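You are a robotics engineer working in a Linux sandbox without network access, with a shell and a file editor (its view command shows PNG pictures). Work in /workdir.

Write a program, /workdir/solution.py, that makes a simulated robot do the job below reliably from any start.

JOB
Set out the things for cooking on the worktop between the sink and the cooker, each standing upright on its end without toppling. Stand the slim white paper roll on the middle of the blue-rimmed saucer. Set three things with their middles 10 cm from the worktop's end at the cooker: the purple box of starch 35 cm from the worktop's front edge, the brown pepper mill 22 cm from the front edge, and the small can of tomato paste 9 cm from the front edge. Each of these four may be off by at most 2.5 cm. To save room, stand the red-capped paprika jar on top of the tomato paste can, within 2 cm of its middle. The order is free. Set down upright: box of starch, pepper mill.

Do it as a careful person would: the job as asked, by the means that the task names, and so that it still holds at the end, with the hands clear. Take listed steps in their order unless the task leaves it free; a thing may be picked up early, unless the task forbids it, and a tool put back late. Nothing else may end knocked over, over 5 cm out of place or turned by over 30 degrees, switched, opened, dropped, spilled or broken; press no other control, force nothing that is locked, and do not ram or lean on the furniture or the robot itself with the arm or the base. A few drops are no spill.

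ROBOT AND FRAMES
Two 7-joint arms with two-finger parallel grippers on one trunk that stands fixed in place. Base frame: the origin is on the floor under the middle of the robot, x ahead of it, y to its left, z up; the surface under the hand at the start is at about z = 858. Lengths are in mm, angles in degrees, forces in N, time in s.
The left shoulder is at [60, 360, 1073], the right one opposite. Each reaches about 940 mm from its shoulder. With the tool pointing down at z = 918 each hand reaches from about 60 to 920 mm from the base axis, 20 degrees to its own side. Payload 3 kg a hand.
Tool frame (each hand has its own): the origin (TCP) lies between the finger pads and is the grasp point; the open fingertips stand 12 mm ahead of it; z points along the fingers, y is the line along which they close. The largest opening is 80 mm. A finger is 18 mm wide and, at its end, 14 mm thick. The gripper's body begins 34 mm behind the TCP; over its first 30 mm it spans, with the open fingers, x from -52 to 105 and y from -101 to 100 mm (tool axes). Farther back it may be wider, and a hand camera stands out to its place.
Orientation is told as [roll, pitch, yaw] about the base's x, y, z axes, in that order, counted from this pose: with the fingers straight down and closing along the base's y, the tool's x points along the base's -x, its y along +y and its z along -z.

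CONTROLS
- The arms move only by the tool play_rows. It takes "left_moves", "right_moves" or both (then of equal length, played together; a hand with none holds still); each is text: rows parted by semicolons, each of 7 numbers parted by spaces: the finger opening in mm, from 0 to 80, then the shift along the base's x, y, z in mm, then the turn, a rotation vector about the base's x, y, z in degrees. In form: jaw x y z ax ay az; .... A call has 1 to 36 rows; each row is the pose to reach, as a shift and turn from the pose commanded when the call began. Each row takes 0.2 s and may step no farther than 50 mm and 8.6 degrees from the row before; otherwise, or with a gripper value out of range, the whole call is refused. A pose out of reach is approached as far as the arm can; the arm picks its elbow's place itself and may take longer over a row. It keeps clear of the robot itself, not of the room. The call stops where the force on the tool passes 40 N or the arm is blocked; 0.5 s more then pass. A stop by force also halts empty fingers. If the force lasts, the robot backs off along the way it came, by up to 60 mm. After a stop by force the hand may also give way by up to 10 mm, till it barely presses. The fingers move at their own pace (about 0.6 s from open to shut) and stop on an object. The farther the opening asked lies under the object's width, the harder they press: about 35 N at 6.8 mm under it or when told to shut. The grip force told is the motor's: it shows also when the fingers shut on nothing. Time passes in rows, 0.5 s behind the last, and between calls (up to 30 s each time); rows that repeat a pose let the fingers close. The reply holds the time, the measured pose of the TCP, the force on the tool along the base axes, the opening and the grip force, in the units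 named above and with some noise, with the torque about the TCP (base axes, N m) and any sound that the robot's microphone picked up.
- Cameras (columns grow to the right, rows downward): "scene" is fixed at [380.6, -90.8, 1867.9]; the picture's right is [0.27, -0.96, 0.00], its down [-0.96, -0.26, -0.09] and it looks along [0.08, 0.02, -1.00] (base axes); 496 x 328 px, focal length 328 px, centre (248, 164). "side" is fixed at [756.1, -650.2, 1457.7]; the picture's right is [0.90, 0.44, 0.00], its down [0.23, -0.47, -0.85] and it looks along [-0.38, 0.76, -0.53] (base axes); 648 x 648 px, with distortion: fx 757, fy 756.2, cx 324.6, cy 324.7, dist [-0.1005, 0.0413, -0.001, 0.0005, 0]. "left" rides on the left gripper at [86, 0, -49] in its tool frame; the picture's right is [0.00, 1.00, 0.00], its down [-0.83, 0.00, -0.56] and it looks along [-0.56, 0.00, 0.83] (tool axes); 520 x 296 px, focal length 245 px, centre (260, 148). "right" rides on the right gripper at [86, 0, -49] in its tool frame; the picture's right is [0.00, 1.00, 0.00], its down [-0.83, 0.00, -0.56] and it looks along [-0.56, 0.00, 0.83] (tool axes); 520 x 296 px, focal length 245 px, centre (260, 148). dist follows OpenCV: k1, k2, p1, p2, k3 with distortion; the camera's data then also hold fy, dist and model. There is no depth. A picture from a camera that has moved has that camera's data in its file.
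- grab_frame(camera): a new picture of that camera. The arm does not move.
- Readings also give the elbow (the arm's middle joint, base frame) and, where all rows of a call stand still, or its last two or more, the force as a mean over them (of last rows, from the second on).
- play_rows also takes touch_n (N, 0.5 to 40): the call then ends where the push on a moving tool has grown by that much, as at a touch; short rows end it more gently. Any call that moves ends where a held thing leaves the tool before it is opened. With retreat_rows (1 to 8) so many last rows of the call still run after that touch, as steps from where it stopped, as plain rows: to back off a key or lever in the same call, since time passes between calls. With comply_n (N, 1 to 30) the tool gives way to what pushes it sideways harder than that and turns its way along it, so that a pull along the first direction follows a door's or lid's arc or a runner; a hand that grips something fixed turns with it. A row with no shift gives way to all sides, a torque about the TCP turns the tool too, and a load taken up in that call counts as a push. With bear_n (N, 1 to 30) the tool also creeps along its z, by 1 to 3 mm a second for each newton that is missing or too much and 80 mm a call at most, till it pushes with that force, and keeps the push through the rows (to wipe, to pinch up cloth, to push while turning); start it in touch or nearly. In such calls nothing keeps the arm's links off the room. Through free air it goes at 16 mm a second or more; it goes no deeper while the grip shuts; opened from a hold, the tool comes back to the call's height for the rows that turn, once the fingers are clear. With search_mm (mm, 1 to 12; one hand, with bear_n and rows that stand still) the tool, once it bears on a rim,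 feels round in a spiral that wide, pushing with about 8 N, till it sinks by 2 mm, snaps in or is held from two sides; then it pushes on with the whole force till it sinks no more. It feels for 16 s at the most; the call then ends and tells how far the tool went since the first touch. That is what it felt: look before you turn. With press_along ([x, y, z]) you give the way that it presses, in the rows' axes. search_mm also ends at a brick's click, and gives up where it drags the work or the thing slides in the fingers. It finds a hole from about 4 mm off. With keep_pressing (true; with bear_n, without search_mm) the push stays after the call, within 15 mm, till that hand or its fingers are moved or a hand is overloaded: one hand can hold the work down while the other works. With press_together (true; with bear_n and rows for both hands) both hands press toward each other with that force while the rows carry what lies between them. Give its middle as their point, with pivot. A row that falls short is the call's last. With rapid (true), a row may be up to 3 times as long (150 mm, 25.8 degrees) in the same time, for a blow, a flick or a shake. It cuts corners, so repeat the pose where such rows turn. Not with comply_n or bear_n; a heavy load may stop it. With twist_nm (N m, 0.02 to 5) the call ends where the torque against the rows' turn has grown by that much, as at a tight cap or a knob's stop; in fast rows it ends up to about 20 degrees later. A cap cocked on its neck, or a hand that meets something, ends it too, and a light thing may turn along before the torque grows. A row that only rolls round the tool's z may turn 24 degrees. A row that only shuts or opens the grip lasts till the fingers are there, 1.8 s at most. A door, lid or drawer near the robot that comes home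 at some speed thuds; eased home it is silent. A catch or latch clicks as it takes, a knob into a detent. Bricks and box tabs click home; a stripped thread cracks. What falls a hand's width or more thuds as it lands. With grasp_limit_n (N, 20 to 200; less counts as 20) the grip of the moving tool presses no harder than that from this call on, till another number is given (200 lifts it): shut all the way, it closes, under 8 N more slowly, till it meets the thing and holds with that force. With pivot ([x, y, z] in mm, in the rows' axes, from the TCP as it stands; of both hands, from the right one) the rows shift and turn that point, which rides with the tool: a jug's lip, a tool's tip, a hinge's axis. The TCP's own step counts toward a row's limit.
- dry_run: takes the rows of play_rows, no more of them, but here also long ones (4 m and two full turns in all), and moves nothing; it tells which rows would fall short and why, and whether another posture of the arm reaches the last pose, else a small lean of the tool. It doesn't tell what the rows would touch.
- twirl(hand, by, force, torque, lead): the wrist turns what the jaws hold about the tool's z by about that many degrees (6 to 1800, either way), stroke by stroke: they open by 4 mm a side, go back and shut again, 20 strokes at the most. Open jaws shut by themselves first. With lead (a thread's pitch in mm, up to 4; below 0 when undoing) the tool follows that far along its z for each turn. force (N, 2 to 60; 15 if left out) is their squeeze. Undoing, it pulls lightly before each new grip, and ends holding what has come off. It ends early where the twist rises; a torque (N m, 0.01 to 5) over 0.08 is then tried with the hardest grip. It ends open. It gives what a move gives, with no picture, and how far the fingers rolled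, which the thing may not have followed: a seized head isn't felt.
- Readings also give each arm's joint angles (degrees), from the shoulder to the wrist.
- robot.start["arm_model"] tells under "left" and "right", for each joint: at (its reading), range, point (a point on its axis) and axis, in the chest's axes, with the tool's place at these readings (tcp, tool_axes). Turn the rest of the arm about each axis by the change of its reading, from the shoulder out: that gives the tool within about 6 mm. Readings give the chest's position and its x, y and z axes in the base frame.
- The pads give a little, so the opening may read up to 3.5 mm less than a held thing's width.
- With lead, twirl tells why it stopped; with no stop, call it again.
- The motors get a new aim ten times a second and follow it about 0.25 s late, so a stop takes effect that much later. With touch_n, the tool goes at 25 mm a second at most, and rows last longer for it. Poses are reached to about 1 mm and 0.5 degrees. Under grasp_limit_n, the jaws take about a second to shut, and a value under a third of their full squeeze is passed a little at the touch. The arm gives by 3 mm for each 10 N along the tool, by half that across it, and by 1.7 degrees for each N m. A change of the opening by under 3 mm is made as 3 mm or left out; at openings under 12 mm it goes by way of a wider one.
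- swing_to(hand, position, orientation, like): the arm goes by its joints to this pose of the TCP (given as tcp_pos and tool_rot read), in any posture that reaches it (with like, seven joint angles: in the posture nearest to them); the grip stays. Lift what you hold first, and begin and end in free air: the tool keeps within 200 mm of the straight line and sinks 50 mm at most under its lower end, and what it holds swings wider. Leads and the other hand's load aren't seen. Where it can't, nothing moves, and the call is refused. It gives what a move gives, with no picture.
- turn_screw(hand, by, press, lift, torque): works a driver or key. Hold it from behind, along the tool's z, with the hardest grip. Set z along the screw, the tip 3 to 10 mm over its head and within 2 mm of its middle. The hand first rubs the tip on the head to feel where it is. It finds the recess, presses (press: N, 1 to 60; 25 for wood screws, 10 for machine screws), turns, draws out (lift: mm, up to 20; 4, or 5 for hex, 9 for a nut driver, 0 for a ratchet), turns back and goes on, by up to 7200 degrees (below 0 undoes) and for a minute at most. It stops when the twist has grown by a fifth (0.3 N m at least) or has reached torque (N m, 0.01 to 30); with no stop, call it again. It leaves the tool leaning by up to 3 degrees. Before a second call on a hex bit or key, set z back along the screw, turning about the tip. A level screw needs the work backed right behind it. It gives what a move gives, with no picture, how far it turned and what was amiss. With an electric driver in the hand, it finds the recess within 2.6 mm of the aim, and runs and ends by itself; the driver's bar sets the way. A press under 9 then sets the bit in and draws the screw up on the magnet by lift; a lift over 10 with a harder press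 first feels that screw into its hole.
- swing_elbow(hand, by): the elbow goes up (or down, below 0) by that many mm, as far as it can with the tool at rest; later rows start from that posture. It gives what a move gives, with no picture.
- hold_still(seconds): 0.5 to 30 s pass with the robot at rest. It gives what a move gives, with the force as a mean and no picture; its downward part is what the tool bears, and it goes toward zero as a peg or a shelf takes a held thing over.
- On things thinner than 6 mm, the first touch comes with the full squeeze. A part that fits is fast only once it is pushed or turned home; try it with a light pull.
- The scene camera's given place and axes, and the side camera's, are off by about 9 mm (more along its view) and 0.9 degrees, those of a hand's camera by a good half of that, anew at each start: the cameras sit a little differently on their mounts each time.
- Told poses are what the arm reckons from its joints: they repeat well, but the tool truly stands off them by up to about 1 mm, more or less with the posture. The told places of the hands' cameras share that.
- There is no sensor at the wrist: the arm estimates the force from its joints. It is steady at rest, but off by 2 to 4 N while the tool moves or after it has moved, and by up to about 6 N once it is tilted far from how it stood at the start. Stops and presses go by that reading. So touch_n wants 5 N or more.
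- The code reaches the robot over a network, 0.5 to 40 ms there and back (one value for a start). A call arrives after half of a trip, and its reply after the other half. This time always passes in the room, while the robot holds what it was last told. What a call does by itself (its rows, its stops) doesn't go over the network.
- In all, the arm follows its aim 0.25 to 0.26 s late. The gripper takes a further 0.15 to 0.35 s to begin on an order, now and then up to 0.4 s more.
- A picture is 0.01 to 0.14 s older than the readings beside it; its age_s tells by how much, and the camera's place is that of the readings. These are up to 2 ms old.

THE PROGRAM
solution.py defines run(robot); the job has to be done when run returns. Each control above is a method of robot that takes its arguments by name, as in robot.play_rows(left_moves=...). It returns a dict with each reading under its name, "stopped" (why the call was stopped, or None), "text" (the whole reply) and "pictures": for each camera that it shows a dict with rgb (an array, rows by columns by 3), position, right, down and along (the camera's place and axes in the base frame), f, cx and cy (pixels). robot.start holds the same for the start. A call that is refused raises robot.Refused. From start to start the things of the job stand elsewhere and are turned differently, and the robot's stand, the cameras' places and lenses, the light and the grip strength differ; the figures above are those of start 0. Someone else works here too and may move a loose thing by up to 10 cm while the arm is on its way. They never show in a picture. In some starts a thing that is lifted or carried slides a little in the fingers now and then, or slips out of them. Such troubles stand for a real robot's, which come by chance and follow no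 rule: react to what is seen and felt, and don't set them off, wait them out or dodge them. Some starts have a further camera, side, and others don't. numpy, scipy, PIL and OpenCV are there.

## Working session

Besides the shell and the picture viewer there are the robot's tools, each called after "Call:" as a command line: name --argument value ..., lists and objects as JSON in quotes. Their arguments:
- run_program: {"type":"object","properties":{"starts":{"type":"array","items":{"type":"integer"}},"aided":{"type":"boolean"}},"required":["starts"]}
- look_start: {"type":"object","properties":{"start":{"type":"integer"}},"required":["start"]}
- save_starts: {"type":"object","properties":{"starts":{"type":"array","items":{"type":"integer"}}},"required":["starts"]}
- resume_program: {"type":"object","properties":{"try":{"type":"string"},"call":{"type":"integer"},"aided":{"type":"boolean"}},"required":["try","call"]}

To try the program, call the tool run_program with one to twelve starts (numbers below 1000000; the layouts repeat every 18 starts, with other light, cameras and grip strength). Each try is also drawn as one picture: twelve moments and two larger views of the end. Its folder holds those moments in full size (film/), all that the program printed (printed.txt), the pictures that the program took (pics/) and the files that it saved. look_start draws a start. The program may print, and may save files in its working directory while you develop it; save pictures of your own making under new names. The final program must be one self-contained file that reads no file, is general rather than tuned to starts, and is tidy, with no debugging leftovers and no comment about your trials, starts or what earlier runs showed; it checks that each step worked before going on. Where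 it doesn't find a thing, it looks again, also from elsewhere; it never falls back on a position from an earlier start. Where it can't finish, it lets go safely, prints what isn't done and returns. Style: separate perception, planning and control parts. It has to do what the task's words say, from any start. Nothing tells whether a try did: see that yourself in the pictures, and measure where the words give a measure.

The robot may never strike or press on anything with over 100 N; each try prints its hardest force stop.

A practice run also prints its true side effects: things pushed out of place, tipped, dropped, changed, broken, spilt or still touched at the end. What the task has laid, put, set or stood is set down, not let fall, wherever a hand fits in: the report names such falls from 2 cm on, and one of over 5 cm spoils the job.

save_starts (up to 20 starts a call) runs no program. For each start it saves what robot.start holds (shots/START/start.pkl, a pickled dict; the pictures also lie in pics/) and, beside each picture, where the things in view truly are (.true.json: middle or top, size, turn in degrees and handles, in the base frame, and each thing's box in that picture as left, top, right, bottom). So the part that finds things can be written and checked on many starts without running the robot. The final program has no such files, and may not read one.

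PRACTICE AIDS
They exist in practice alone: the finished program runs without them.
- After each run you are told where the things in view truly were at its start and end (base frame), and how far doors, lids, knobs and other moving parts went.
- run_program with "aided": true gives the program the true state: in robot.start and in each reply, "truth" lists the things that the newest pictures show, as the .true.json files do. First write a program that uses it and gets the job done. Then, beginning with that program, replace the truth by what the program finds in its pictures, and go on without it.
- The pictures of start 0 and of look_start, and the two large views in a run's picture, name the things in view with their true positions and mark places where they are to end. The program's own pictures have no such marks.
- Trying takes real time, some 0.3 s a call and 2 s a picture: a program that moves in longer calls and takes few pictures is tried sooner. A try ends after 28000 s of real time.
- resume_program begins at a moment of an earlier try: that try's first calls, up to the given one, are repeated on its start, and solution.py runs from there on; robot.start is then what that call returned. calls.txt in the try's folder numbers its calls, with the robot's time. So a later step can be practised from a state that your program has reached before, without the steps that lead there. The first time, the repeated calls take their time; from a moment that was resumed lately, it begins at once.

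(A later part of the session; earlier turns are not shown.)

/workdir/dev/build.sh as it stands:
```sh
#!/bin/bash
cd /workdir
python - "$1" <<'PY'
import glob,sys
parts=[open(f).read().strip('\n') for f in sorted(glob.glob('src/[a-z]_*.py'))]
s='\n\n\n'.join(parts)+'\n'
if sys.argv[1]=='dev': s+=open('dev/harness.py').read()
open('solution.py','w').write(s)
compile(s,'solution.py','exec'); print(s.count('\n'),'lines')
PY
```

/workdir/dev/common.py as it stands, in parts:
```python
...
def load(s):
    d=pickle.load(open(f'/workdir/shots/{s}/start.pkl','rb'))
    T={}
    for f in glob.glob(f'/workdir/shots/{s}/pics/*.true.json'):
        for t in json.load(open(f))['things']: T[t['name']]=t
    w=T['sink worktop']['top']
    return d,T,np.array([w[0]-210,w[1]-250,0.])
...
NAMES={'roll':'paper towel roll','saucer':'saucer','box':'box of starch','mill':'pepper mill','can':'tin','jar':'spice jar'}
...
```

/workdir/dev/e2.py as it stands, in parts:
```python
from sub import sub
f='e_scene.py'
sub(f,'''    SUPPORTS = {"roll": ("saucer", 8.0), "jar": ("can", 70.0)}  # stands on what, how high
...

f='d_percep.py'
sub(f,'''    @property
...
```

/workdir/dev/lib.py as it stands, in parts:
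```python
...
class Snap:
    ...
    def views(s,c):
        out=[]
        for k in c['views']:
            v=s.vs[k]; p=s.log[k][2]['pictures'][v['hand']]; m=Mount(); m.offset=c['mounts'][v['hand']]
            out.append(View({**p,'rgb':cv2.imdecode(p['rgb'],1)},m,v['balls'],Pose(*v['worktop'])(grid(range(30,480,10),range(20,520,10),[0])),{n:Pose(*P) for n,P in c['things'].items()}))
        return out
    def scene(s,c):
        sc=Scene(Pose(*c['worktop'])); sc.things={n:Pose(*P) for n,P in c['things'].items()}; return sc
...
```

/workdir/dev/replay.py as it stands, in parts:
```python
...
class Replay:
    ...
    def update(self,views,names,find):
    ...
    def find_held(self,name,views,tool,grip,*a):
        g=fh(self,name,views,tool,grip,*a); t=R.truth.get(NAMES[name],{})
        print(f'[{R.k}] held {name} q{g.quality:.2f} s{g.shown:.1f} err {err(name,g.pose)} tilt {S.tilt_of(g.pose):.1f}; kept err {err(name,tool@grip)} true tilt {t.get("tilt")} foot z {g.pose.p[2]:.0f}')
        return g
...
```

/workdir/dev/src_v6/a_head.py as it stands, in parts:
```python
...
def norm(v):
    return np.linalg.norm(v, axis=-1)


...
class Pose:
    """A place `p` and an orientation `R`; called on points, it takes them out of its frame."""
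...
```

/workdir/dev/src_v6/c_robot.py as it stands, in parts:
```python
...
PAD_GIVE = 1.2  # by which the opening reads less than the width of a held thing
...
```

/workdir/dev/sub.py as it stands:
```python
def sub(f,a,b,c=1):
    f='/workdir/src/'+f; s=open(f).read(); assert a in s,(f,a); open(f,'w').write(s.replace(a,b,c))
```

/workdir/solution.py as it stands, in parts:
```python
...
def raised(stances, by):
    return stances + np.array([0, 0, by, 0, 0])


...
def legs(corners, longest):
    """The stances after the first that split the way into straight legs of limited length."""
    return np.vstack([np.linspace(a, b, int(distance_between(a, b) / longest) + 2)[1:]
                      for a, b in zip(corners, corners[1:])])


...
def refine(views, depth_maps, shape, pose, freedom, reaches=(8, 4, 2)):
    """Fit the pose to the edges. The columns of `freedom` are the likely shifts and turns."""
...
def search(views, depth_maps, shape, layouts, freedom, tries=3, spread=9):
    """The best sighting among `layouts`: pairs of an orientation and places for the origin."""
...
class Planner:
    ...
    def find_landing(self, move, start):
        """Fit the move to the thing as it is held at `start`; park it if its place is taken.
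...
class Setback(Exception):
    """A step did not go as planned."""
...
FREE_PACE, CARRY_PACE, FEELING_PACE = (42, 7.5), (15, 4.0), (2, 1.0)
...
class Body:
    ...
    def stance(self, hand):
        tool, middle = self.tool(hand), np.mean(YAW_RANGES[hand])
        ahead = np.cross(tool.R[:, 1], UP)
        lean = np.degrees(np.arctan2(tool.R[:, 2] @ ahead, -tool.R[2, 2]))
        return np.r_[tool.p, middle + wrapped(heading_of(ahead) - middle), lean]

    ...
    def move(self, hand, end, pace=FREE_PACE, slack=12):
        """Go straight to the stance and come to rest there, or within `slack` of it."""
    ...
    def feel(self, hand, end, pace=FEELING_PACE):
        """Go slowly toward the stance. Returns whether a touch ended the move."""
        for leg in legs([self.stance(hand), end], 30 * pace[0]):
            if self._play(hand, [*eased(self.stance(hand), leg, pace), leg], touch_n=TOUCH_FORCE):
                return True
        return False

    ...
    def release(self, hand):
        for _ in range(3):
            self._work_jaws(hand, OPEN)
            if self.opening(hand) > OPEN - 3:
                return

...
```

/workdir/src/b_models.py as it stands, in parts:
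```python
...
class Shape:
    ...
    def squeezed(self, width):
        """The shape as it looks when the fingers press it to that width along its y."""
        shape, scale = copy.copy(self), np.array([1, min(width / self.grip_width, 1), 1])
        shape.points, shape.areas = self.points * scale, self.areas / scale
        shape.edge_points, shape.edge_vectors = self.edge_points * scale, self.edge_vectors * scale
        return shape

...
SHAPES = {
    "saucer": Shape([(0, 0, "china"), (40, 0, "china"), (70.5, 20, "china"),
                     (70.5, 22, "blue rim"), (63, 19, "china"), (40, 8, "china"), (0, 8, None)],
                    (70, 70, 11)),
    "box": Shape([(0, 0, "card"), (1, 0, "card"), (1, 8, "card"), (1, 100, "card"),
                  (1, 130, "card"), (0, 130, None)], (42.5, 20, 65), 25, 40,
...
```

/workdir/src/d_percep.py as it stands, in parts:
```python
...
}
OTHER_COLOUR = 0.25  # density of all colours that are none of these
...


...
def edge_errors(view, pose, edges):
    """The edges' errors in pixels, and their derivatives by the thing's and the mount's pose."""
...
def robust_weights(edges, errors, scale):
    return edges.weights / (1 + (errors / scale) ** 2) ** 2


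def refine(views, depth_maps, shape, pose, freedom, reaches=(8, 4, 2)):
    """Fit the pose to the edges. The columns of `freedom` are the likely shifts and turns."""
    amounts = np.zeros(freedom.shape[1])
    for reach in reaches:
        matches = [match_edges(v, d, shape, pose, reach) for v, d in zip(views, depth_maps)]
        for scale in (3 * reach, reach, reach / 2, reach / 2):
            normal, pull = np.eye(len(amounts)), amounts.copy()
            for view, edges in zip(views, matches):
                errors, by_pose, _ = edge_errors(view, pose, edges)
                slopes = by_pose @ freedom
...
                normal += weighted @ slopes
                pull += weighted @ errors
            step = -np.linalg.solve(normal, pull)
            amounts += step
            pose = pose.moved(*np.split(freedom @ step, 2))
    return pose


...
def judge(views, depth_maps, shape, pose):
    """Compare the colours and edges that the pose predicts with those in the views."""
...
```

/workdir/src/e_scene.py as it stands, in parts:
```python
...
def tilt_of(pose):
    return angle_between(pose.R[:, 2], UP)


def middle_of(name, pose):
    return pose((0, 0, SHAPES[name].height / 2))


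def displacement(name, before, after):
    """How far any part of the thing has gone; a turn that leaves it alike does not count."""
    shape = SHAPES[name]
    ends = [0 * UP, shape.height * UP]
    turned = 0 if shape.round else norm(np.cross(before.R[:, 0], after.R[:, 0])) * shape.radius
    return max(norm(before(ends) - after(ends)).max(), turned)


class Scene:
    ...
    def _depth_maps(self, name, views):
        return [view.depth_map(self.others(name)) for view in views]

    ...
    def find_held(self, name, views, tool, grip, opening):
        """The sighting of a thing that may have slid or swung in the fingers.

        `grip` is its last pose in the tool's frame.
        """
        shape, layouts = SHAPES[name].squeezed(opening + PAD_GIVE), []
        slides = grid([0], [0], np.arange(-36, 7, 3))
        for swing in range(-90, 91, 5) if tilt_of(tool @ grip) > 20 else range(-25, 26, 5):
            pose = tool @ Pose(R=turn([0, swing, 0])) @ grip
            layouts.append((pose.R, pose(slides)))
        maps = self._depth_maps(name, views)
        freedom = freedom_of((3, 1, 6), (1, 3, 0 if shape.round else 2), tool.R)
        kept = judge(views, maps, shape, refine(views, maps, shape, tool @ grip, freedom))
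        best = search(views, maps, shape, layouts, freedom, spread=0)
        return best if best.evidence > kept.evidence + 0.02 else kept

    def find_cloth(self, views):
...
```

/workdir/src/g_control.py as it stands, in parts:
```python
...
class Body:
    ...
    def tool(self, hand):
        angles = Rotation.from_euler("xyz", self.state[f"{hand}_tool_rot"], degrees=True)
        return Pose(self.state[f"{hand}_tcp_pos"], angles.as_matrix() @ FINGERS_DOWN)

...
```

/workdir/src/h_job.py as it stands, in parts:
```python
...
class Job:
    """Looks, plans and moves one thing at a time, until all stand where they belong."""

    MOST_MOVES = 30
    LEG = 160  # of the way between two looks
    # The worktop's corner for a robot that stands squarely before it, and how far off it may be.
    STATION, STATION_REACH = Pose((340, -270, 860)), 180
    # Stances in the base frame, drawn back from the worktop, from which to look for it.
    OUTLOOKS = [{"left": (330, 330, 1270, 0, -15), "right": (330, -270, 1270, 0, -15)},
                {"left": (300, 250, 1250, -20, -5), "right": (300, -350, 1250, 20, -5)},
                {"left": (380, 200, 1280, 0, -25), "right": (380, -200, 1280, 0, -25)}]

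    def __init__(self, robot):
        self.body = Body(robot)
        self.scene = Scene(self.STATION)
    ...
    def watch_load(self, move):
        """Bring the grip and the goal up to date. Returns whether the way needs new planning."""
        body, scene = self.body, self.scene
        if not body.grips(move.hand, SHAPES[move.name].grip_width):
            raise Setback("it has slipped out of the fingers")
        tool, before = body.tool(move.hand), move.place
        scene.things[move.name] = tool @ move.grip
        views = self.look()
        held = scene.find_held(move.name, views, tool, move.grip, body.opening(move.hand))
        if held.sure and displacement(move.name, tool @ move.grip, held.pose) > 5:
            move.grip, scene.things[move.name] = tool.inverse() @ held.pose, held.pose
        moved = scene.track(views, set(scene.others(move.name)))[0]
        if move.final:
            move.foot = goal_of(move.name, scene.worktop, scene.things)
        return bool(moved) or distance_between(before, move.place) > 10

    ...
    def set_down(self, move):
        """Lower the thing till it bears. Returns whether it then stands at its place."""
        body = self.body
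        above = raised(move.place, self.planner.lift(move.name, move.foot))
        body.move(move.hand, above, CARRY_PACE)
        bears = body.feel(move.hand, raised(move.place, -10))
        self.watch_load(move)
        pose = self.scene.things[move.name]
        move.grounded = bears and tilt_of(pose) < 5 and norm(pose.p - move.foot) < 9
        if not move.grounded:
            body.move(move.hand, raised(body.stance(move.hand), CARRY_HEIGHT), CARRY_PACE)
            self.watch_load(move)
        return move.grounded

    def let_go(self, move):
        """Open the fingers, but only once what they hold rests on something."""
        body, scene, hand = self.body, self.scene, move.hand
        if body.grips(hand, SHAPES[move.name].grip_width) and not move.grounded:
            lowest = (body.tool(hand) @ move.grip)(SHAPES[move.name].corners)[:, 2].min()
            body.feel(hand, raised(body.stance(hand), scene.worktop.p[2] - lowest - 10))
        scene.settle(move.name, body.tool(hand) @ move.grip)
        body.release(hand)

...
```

```bash
cd /workdir/dev; ls ../runs/00[67]_*/snap.pkl | wc -l; python - <<'E'
from sub import sub
f='d_percep.py'
sub(f,'''            for view, edges in zip(views, matches):
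                errors, by_pose, _ = edge_errors(view, pose, edges)
                slopes = by_pose @ freedom
                weighted = slopes.T * robust_weights(edges, errors, max(scale, 1.5))
''','''            for view, edges in zip(views, matches):
                errors, by_pose, _ = edge_errors(view, pose, edges)
                slopes = by_pose @ freedom
                doubt = 1 + (MODEL_ERROR * norm(by_pose[:, :3])) ** 2
                weighted = slopes.T * robust_weights(edges, errors, max(scale, 1.5)) / doubt
''')
sub(f,'''OTHER_COLOUR = 0.25  # density of all colours that are none of these
''','''OTHER_COLOUR = 0.25  # density of all colours that are none of these
MODEL_ERROR = 1.0  # by which the true outline of a thing may differ from its shape's
''')
E
cat > t20.py <<'E'
import lib
from lib import *
import sys
rows=[]
for d in sys.argv[2:]:
    S=Snap(d); grasps=[k for k,(n,kw,r) in enumerate(S.log) if 'grasp_limit_n' in kw]; g0={}
    for c in [c for c in S.calls if c['kind']=='held']:
        key=max(k for k in grasps if k<c['k']); n=c['name']; first=key not in g0
        grip=g0.setdefault(key,Pose(*c['grip'])); tool=Pose(*c['tool']); T=c['truth'][NAMES[n]]
        c['things'][n]=((tool@grip).p,(tool@grip).R); vs=S.views(c); sc=S.scene(c)
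        sh=SHAPES[n].squeezed(c['args'][0]+PAD_GIVE); kept=judge(vs,sc._depth_maps(n,vs),sh,tool@grip)
        row=dict(run=d[-12:],k=c['k'],n=n,q0=kept.quality,s0=kept.shown,e0=middle_of(n,kept.pose)-T['centre'],t=T.get('tilt',0),t0=tilt_of(kept.pose))
        for j,me in enumerate((0,1.0,2.0),1):
            lib.MODEL_ERROR=me; b=sc.find_held(n,vs,tool,grip,*c['args'])
            row.update({f'q{j}':b.quality,f's{j}':b.shown,f'e{j}':middle_of(n,b.pose)-T['centre'],f't{j}':tilt_of(b.pose),f'd{j}':displacement(n,kept.pose,b.pose)})
        rows.append(row)
pickle.dump(rows,open(sys.argv[1],'wb'))
E
(OMP_NUM_THREADS=1 python t20.py h1.pkl ../runs/006_* & OMP_NUM_THREADS=1 python t20.py h2.pkl ../runs/007_*; wait)
cat > t21.py <<'E'
import pickle,numpy as np
np.set_printoptions(precision=1,suppress=True,linewidth=220)
R=pickle.load(open('h1.pkl','rb'))+pickle.load(open('h2.pkl','rb')); N=np.linalg.norm
for n in ('can','jar','box','mill','roll'):
    rr=[r for r in R if r['n']==n and N(r['e0'])<4.5]
    print(n,len(rr))
    for j in (1,2,3):
        e=[N(r[f'e{j}']) for r in rr]; g=[r[f'q{j}']-r['q0'] for r in rr if r[f'd{j}']>5]
        print('   var',j,'err 50/95/100',np.percentile(e,[50,95,100]),'n moved>5',len(g),'gains',np.round(sorted(g)[::-1][:8],2).tolist())
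print('real slides')
for r in R:
    if N(r['e0'])>=4.5: print(r['run'],r['k'],r['n'],'mech',r['e0'],'t',r['t'],'q%.2f/%.1f'%(r['q0'],r['s0']),*['| q%.2f/%.1f e%.1f t%.0f'%(r[f'q{j}'],r[f's{j}'],N(r[f'e{j}']),r[f't{j}']) for j in (1,2,3)])
E
python t21.py
```

```text
24
can 66
   var 1 err 50/95/100 [2.3 3.5 4. ] n moved>5 0 gains []
   var 2 err 50/95/100 [1.8 2.8 3.6] n moved>5 0 gains []
   var 3 err 50/95/100 [1.2 2.5 3.6] n moved>5 0 gains []
jar 119
   var 1 err 50/95/100 [1.7 3.4 5.8] n moved>5 6 gains [0.08, 0.07, 0.01, 0.01, -0.02, -0.09]
   var 2 err 50/95/100 [1.4 2.8 3.7] n moved>5 0 gains []
   var 3 err 50/95/100 [1.6 2.9 3.6] n moved>5 0 gains []
box 146
   var 1 err 50/95/100 [2.9 4.5 7.5] n moved>5 4 gains [0.05, 0.03, 0.03, 0.02]
   var 2 err 50/95/100 [1.9 3.8 4.7] n moved>5 0 gains []
   var 3 err 50/95/100 [1.4 3.1 5.7] n moved>5 0 gains []
mill 182
   var 1 err 50/95/100 [ 4.5  8.2 13.6] n moved>5 135 gains [0.12, 0.11, 0.05, 0.04, 0.03, 0.03, 0.03, 0.03]
   var 2 err 50/95/100 [1.8 4.6 7.3] n moved>5 25 gains [0.23, 0.22, 0.11, 0.05, 0.05, 0.04, 0.04, 0.04]
   var 3 err 50/95/100 [1.4 3.2 4.7] n moved>5 6 gains [0.11, 0.04, 0.03, 0.03, 0.02, 0.02]
roll 141
   var 1 err 50/95/100 [1.4 2.9 4.1] n moved>5 2 gains [0.09, 0.05]
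   var 2 err 50/95/100 [1.5 3.  3.9] n moved>5 3 gains [0.09, 0.08, 0.03]
   var 3 err 50/95/100 [ 1.6  3.1 11.3] n moved>5 3 gains [0.18, 0.08, 0.02]
real slides
/006_start13 58 can mech [ 6.2 -3.3 26.7] t 0 q0.03/1.0 | q0.82/0.8 e1.0 t0 | q0.82/0.9 e1.7 t1 | q0.78/0.9 e4.5 t2
/006_start13 61 can mech [ 5.8 -3.7 26.6] t 0 q0.03/1.1 | q0.85/0.9 e0.9 t0 | q0.85/0.9 e1.2 t0 | q0.85/0.9 e1.9 t1
/006_start13 65 can mech [ 6.1 -3.3 26.9] t 0 q0.03/1.0 | q0.83/0.9 e1.2 t0 | q0.83/0.9 e1.4 t1 | q0.78/0.9 e4.8 t2
/006_start15 52 can mech [-4.2 -1.3 25.3] t 0 q0.08/1.8 | q0.76/1.9 e0.8 t1 | q0.75/1.9 e0.9 t1 | q0.75/1.8 e0.6 t1
/006_start15 55 can mech [-4.3 -0.8 25.6] t 0 q0.06/1.8 | q0.77/1.9 e1.3 t0 | q0.76/1.9 e1.9 t1 | q0.75/1.9 e1.8 t1
/006_start15 58 can mech [-3.3 -1.3 31.3] t 1 q0.05/1.7 | q0.74/1.8 e0.8 t0 | q0.75/1.8 e1.7 t0 | q0.74/1.8 e0.9 t0
/006_start15 62 can mech [-4.2 -0.8 31.6] t 1 q0.04/1.7 | q0.73/1.8 e1.7 t0 | q0.72/1.8 e1.8 t0 | q0.72/1.8 e1.6 t1
/006_start16 105 box mech [ 1.4  0.7 14.4] t 0 q0.62/1.6 | q0.80/1.7 e3.0 t1 | q0.82/1.7 e2.8 t1 | q0.82/1.7 e1.5 t1
/006_start16 108 box mech [ 3.7 -6.3 30.1] t 5 q0.47/1.6 | q0.77/1.8 e5.2 t2 | q0.70/1.9 e8.0 t0 | q0.70/1.8 e7.3 t2
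/006_start16 111 box mech [ 3.6 -6.1 30. ] t 6 q0.48/1.6 | q0.79/1.8 e4.9 t3 | q0.73/1.9 e7.7 t0 | q0.72/1.9 e8.3 t1
/006_start16 114 box mech [ 3.2 -6.  30.8] t 6 q0.49/1.6 | q0.79/1.8 e4.5 t2 | q0.73/1.9 e7.6 t0 | q0.74/1.9 e8.0 t2
/006_start16 117 box mech [ 3.1 -6.5 30.3] t 6 q0.45/1.6 | q0.75/1.8 e5.5 t2 | q0.73/1.8 e7.1 t0 | q0.72/1.8 e7.5 t1
/006_start16 121 box mech [ 3.8 -6.2 30.6] t 6 q0.45/1.6 | q0.76/1.8 e5.0 t3 | q0.71/1.8 e7.2 t0 | q0.71/1.8 e7.6 t1
/006_start16 150 can mech [ 1.  -0.2 24. ] t 0 q0.07/0.9 | q0.87/1.1 e1.1 t1 | q0.87/1.1 e1.0 t1 | q0.88/1.1 e0.9 t1
/006_start16 153 can mech [ 0.6  0.  24.3] t 0 q0.05/1.3 | q0.90/1.0 e0.7 t1 | q0.90/1.0 e0.5 t1 | q0.90/1.0 e0.2 t1
/006_start16 156 can mech [ 0.6  0.2 24.7] t 0 q0.06/1.2 | q0.85/1.9 e1.3 t1 | q0.85/1.9 e1.8 t1 | q0.85/1.9 e1.0 t0
/006_start16 159 can mech [ 1.1 -0.  24.9] t 0 q0.04/1.2 | q0.82/2.0 e1.2 t1 | q0.82/2.0 e1.0 t1 | q0.82/2.0 e0.8 t1
/006_start16 163 can mech [ 0.3  0.2 24.8] t 1 q0.04/1.2 | q0.80/2.0 e1.4 t1 | q0.80/2.0 e1.3 t1 | q0.79/2.0 e0.9 t1
/006_start17 94 jar mech [ 0.3  1.  13.8] t 1 q0.48/1.5 | q0.69/1.8 e5.2 t1 | q0.73/1.8 e2.5 t1 | q0.73/1.8 e1.4 t0
/006_start17 97 jar mech [ 0.2  1.1 13.8] t 1 q0.48/1.5 | q0.77/1.8 e0.9 t1 | q0.76/1.8 e0.9 t1 | q0.75/1.8 e0.8 t1
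/006_start17 100 jar mech [-0.2  0.9 13.7] t 1 q0.42/1.5 | q0.75/1.8 e2.6 t1 | q0.78/1.8 e1.0 t1 | q0.77/1.8 e1.2 t0
/006_start17 103 jar mech [ 0.4  0.6 13.9] t 1 q0.46/1.5 | q0.79/1.8 e1.3 t1 | q0.79/1.8 e0.4 t0 | q0.79/1.8 e0.2 t1
/006_start17 107 jar mech [ 0.5  1.3 13.9] t 1 q0.44/1.5 | q0.76/1.8 e1.1 t1 | q0.78/1.8 e1.1 t1 | q0.77/1.8 e1.0 t0
s/006_start2 266 box mech [10.7 -0.3 24.2] t 5 q0.31/1.2 | q0.62/1.7 e4.6 t2 | q0.59/1.7 e5.5 t0 | q0.56/1.7 e7.1 t3
s/006_start2 269 box mech [ 9.4  0.  24.9] t 5 q0.30/1.3 | q0.66/1.8 e2.9 t2 | q0.62/1.7 e4.4 t1 | q0.60/1.7 e5.2 t1
s/006_start2 272 box mech [ 9.3  0.3 24.4] t 5 q0.30/1.3 | q0.61/1.5 e9.9 t8 | q0.58/1.5 e10.3 t9 | q0.55/1.6 e5.0 t4
s/006_start2 276 box mech [ 9.4  0.4 24.5] t 5 q0.32/1.3 | q0.68/1.7 e3.1 t2 | q0.64/1.7 e4.9 t2 | q0.59/1.5 e5.4 t4
s/006_start2 341 mill mech [-6.9 -0.4  0.4] t 2 q0.43/1.8 | q0.72/1.7 e5.2 t4 | q0.82/1.8 e2.9 t0 | q0.81/1.7 e2.7 t2
s/006_start2 344 mill mech [-6.7  0.1  0.8] t 2 q0.43/1.8 | q0.79/1.7 e4.0 t1 | q0.82/1.8 e3.3 t1 | q0.76/1.8 e5.0 t2
s/006_start2 348 mill mech [-7.5 -0.4  1. ] t 3 q0.43/1.8 | q0.78/1.7 e3.9 t2 | q0.80/1.8 e4.6 t5 | q0.77/1.8 e5.3 t5
007_start101 146 can mech [ 0.3  0.6 25.4] t 0 q0.03/1.5 | q0.81/1.6 e0.8 t0 | q0.82/1.7 e1.1 t0 | q0.82/1.7 e1.3 t0
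007_start101 149 can mech [ 0.4  0.6 26.1] t 0 q0.03/1.5 | q0.84/1.7 e0.7 t0 | q0.83/1.7 e0.7 t0 | q0.84/1.7 e0.9 t0
007_start101 152 can mech [ 0.6  0.6 25.9] t 0 q0.02/1.1 | q0.79/1.0 e2.0 t1 | q0.82/1.0 e1.3 t1 | q0.79/1.1 e1.1 t1
007_start101 156 can mech [ 0.4  0.6 25.7] t 0 q0.02/1.0 | q0.82/1.0 e2.3 t0 | q0.83/1.0 e0.9 t0 | q0.83/1.0 e1.0 t1
007_start104 102 roll mech [-0.6  0.6  9.9] t 0 q0.69/1.4 | q0.83/1.4 e2.4 t1 | q0.83/1.4 e2.4 t1 | q0.84/1.4 e3.0 t1
007_start104 105 roll mech [-0.9  0.7 10.2] t 0 q0.78/1.4 | q0.89/1.4 e2.0 t0 | q0.89/1.4 e2.2 t0 | q0.88/1.4 e2.7 t0
007_start104 108 roll mech [-0.6  1.1  9.3] t 0 q0.66/1.4 | q0.78/1.4 e2.0 t0 | q0.78/1.4 e2.2 t0 | q0.77/1.4 e2.9 t0
007_start104 111 roll mech [-1.4  0.7  9.6] t 1 q0.61/1.4 | q0.71/1.4 e3.0 t1 | q0.71/1.4 e3.2 t1 | q0.71/1.4 e3.6 t1
007_start104 114 roll mech [-1.   0.8  9.8] t 1 q0.73/1.4 | q0.84/1.4 e2.7 t0 | q0.84/1.4 e2.8 t0 | q0.84/1.4 e3.2 t0
007_start104 117 roll mech [-1.9  0.3  9.8] t 1 q0.74/1.4 | q0.79/1.4 e4.1 t1 | q0.79/1.4 e4.7 t1 | q0.78/1.4 e5.6 t1
007_start104 121 roll mech [-1.6  0.3  9.5] t 1 q0.73/1.3 | q0.77/1.4 e3.5 t0 | q0.77/1.4 e4.4 t0 | q0.77/1.4 e9.9 t1
007_start106 287 jar mech [-1.8 -1.2  5. ] t 4 q0.65/1.3 | q0.71/1.2 e6.8 t3 | q0.70/1.4 e2.8 t2 | q0.69/1.4 e2.1 t1
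007_start106 290 jar mech [-2.1 -0.3  4.3] t 4 q0.66/1.3 | q0.74/1.4 e3.2 t4 | q0.72/1.3 e4.0 t1 | q0.68/1.4 e3.3 t1
007_start106 294 jar mech [-2.3 -1.   4.4] t 4 q0.66/1.2 | q0.72/1.2 e6.3 t3 | q0.69/1.4 e2.4 t2 | q0.66/1.4 e2.5 t1
007_start107 213 roll mech [-1.6 -1.3  7. ] t 1 q0.76/1.5 | q0.84/1.5 e2.9 t1 | q0.80/1.5 e4.6 t1 | q0.78/1.5 e5.1 t1
007_start107 216 roll mech [-0.9 -0.6  7.2] t 1 q0.77/1.5 | q0.89/1.5 e2.0 t1 | q0.86/1.5 e2.6 t1 | q0.84/1.5 e3.5 t1
007_start107 219 roll mech [-1.5 -1.3  7.4] t 1 q0.79/1.5 | q0.91/1.5 e2.1 t0 | q0.88/1.5 e3.0 t0 | q0.86/1.5 e4.0 t0
007_start107 222 roll mech [-0.8 -0.9  7.4] t 1 q0.75/1.5 | q0.87/1.5 e1.8 t0 | q0.84/1.5 e2.6 t0 | q0.83/1.5 e0.8 t0
007_start107 225 roll mech [-1.2 -1.   7.1] t 1 q0.68/1.5 | q0.83/1.5 e1.1 t0 | q0.80/1.5 e1.7 t0 | q0.79/1.5 e0.9 t0
007_start107 228 roll mech [-0.9 -0.8  7.7] t 1 q0.71/1.5 | q0.75/1.5 e2.0 t0 | q0.74/1.5 e2.9 t0 | q0.72/1.5 e3.9 t0
007_start107 232 roll mech [-1.2 -0.9  7.5] t 1 q0.72/1.5 | q0.72/1.5 e4.7 t1 | q0.72/1.5 e4.2 t1 | q0.70/1.5 e4.0 t1
```

```bash
cd /workdir/dev; python - <<'E'
from sub import sub
f='e_scene.py'
sub(f,'''        """The sighting of a thing that may have slid or swung in the fingers.

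        `grip` is its last pose in the tool's frame.
        """''','''        """The sighting of a held thing: at `grip` in the tool's frame, unless it has clearly
        slid or swung in the fingers.
        """''')
sub(f,'''        kept = judge(views, maps, shape, refine(views, maps, shape, tool @ grip, freedom))
        best = search(views, maps, shape, layouts, freedom, spread=0)
        return best if best.evidence > kept.evidence + 0.02 else kept
''','''        kept = judge(views, maps, shape, tool @ grip)
        near = judge(views, maps, shape, refine(views, maps, shape, kept.pose, freedom))
        far = search(views, maps, shape, layouts, freedom, spread=0)
        best = far if far.evidence > near.evidence + 0.02 else near
        return best if best.sure and best.quality > kept.quality + 0.08 else kept
''')
f='h_job.py'
sub(f,"if held.sure and displacement(move.name, tool @ move.grip, held.pose) > 5:","if displacement(move.name, tool @ move.grip, held.pose) > 5:")
sub(f,'''        bears = body.feel(move.hand, raised(move.place, -10))
        self.watch_load(move)
        pose = self.scene.things[move.name]
        move.grounded = bears and tilt_of(pose) < 5 and norm(pose.p - move.foot) < 9
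''','''        bears = body.feel(move.hand, raised(move.place, -self.FEEL_DEPTH))
        self.watch_load(move)
        pose = self.scene.things[move.name]
        off = pose.p - move.foot
        move.grounded = bears and tilt_of(pose) < 7 and norm(off[:2]) < 9 and off[2] < 11
''')
sub(f,'''            body.feel(hand, raised(body.stance(hand), scene.worktop.p[2] - lowest - 10))
''','''            drop = lowest - scene.worktop.p[2] + self.FEEL_DEPTH
            body.feel(hand, raised(body.stance(hand), -drop))
''')
sub(f,'''    LEG = 160  # of the way between two looks
''','''    LEG = 160  # of the way between two looks
    FEEL_DEPTH = 28  # how far past its expected height a support is felt for
''')
E
./build.sh dev; cp ../solution.py sol_plain.py
cat > topple.py <<'E'

# ---- practice only: lay things over, to exercise the recovery
_deliver = Job.deliver
_todo = None
def _lay_over(self, move):
    global _todo
    if _todo is None:
        k = int(abs(self.body.robot.start["left_tcp_pos"][0]) * 10) % 3
        _todo = [{"roll"}, {"mill"}, {"box", "can"}][k]
    if move.name in _todo:
        _todo.discard(move.name)
        body = self.body
        self.watch_load(move)
        self.planner.find_landing(move, body.stance(move.hand))
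        way = legs(move.way, 40)
        for leg in way[:len(way) // 2]:
            body.move(move.hand, leg, CARRY_PACE)
        s = body.stance(move.hand); s[4] += 45 if move.name in ("can", "box") else 24
        body.move(move.hand, s, CARRY_PACE)
        body.release(move.hand); body.jaws[move.hand] = 0.0
        print("laid over:", move.name)
        raise Setback("practice drop")
    _deliver(self, move)
Job.deliver = _lay_over
E
cat topple.py >> ../solution.py; python -c "compile(open('/workdir/solution.py').read(),'s','exec')"
```

```text
1844 lines
```

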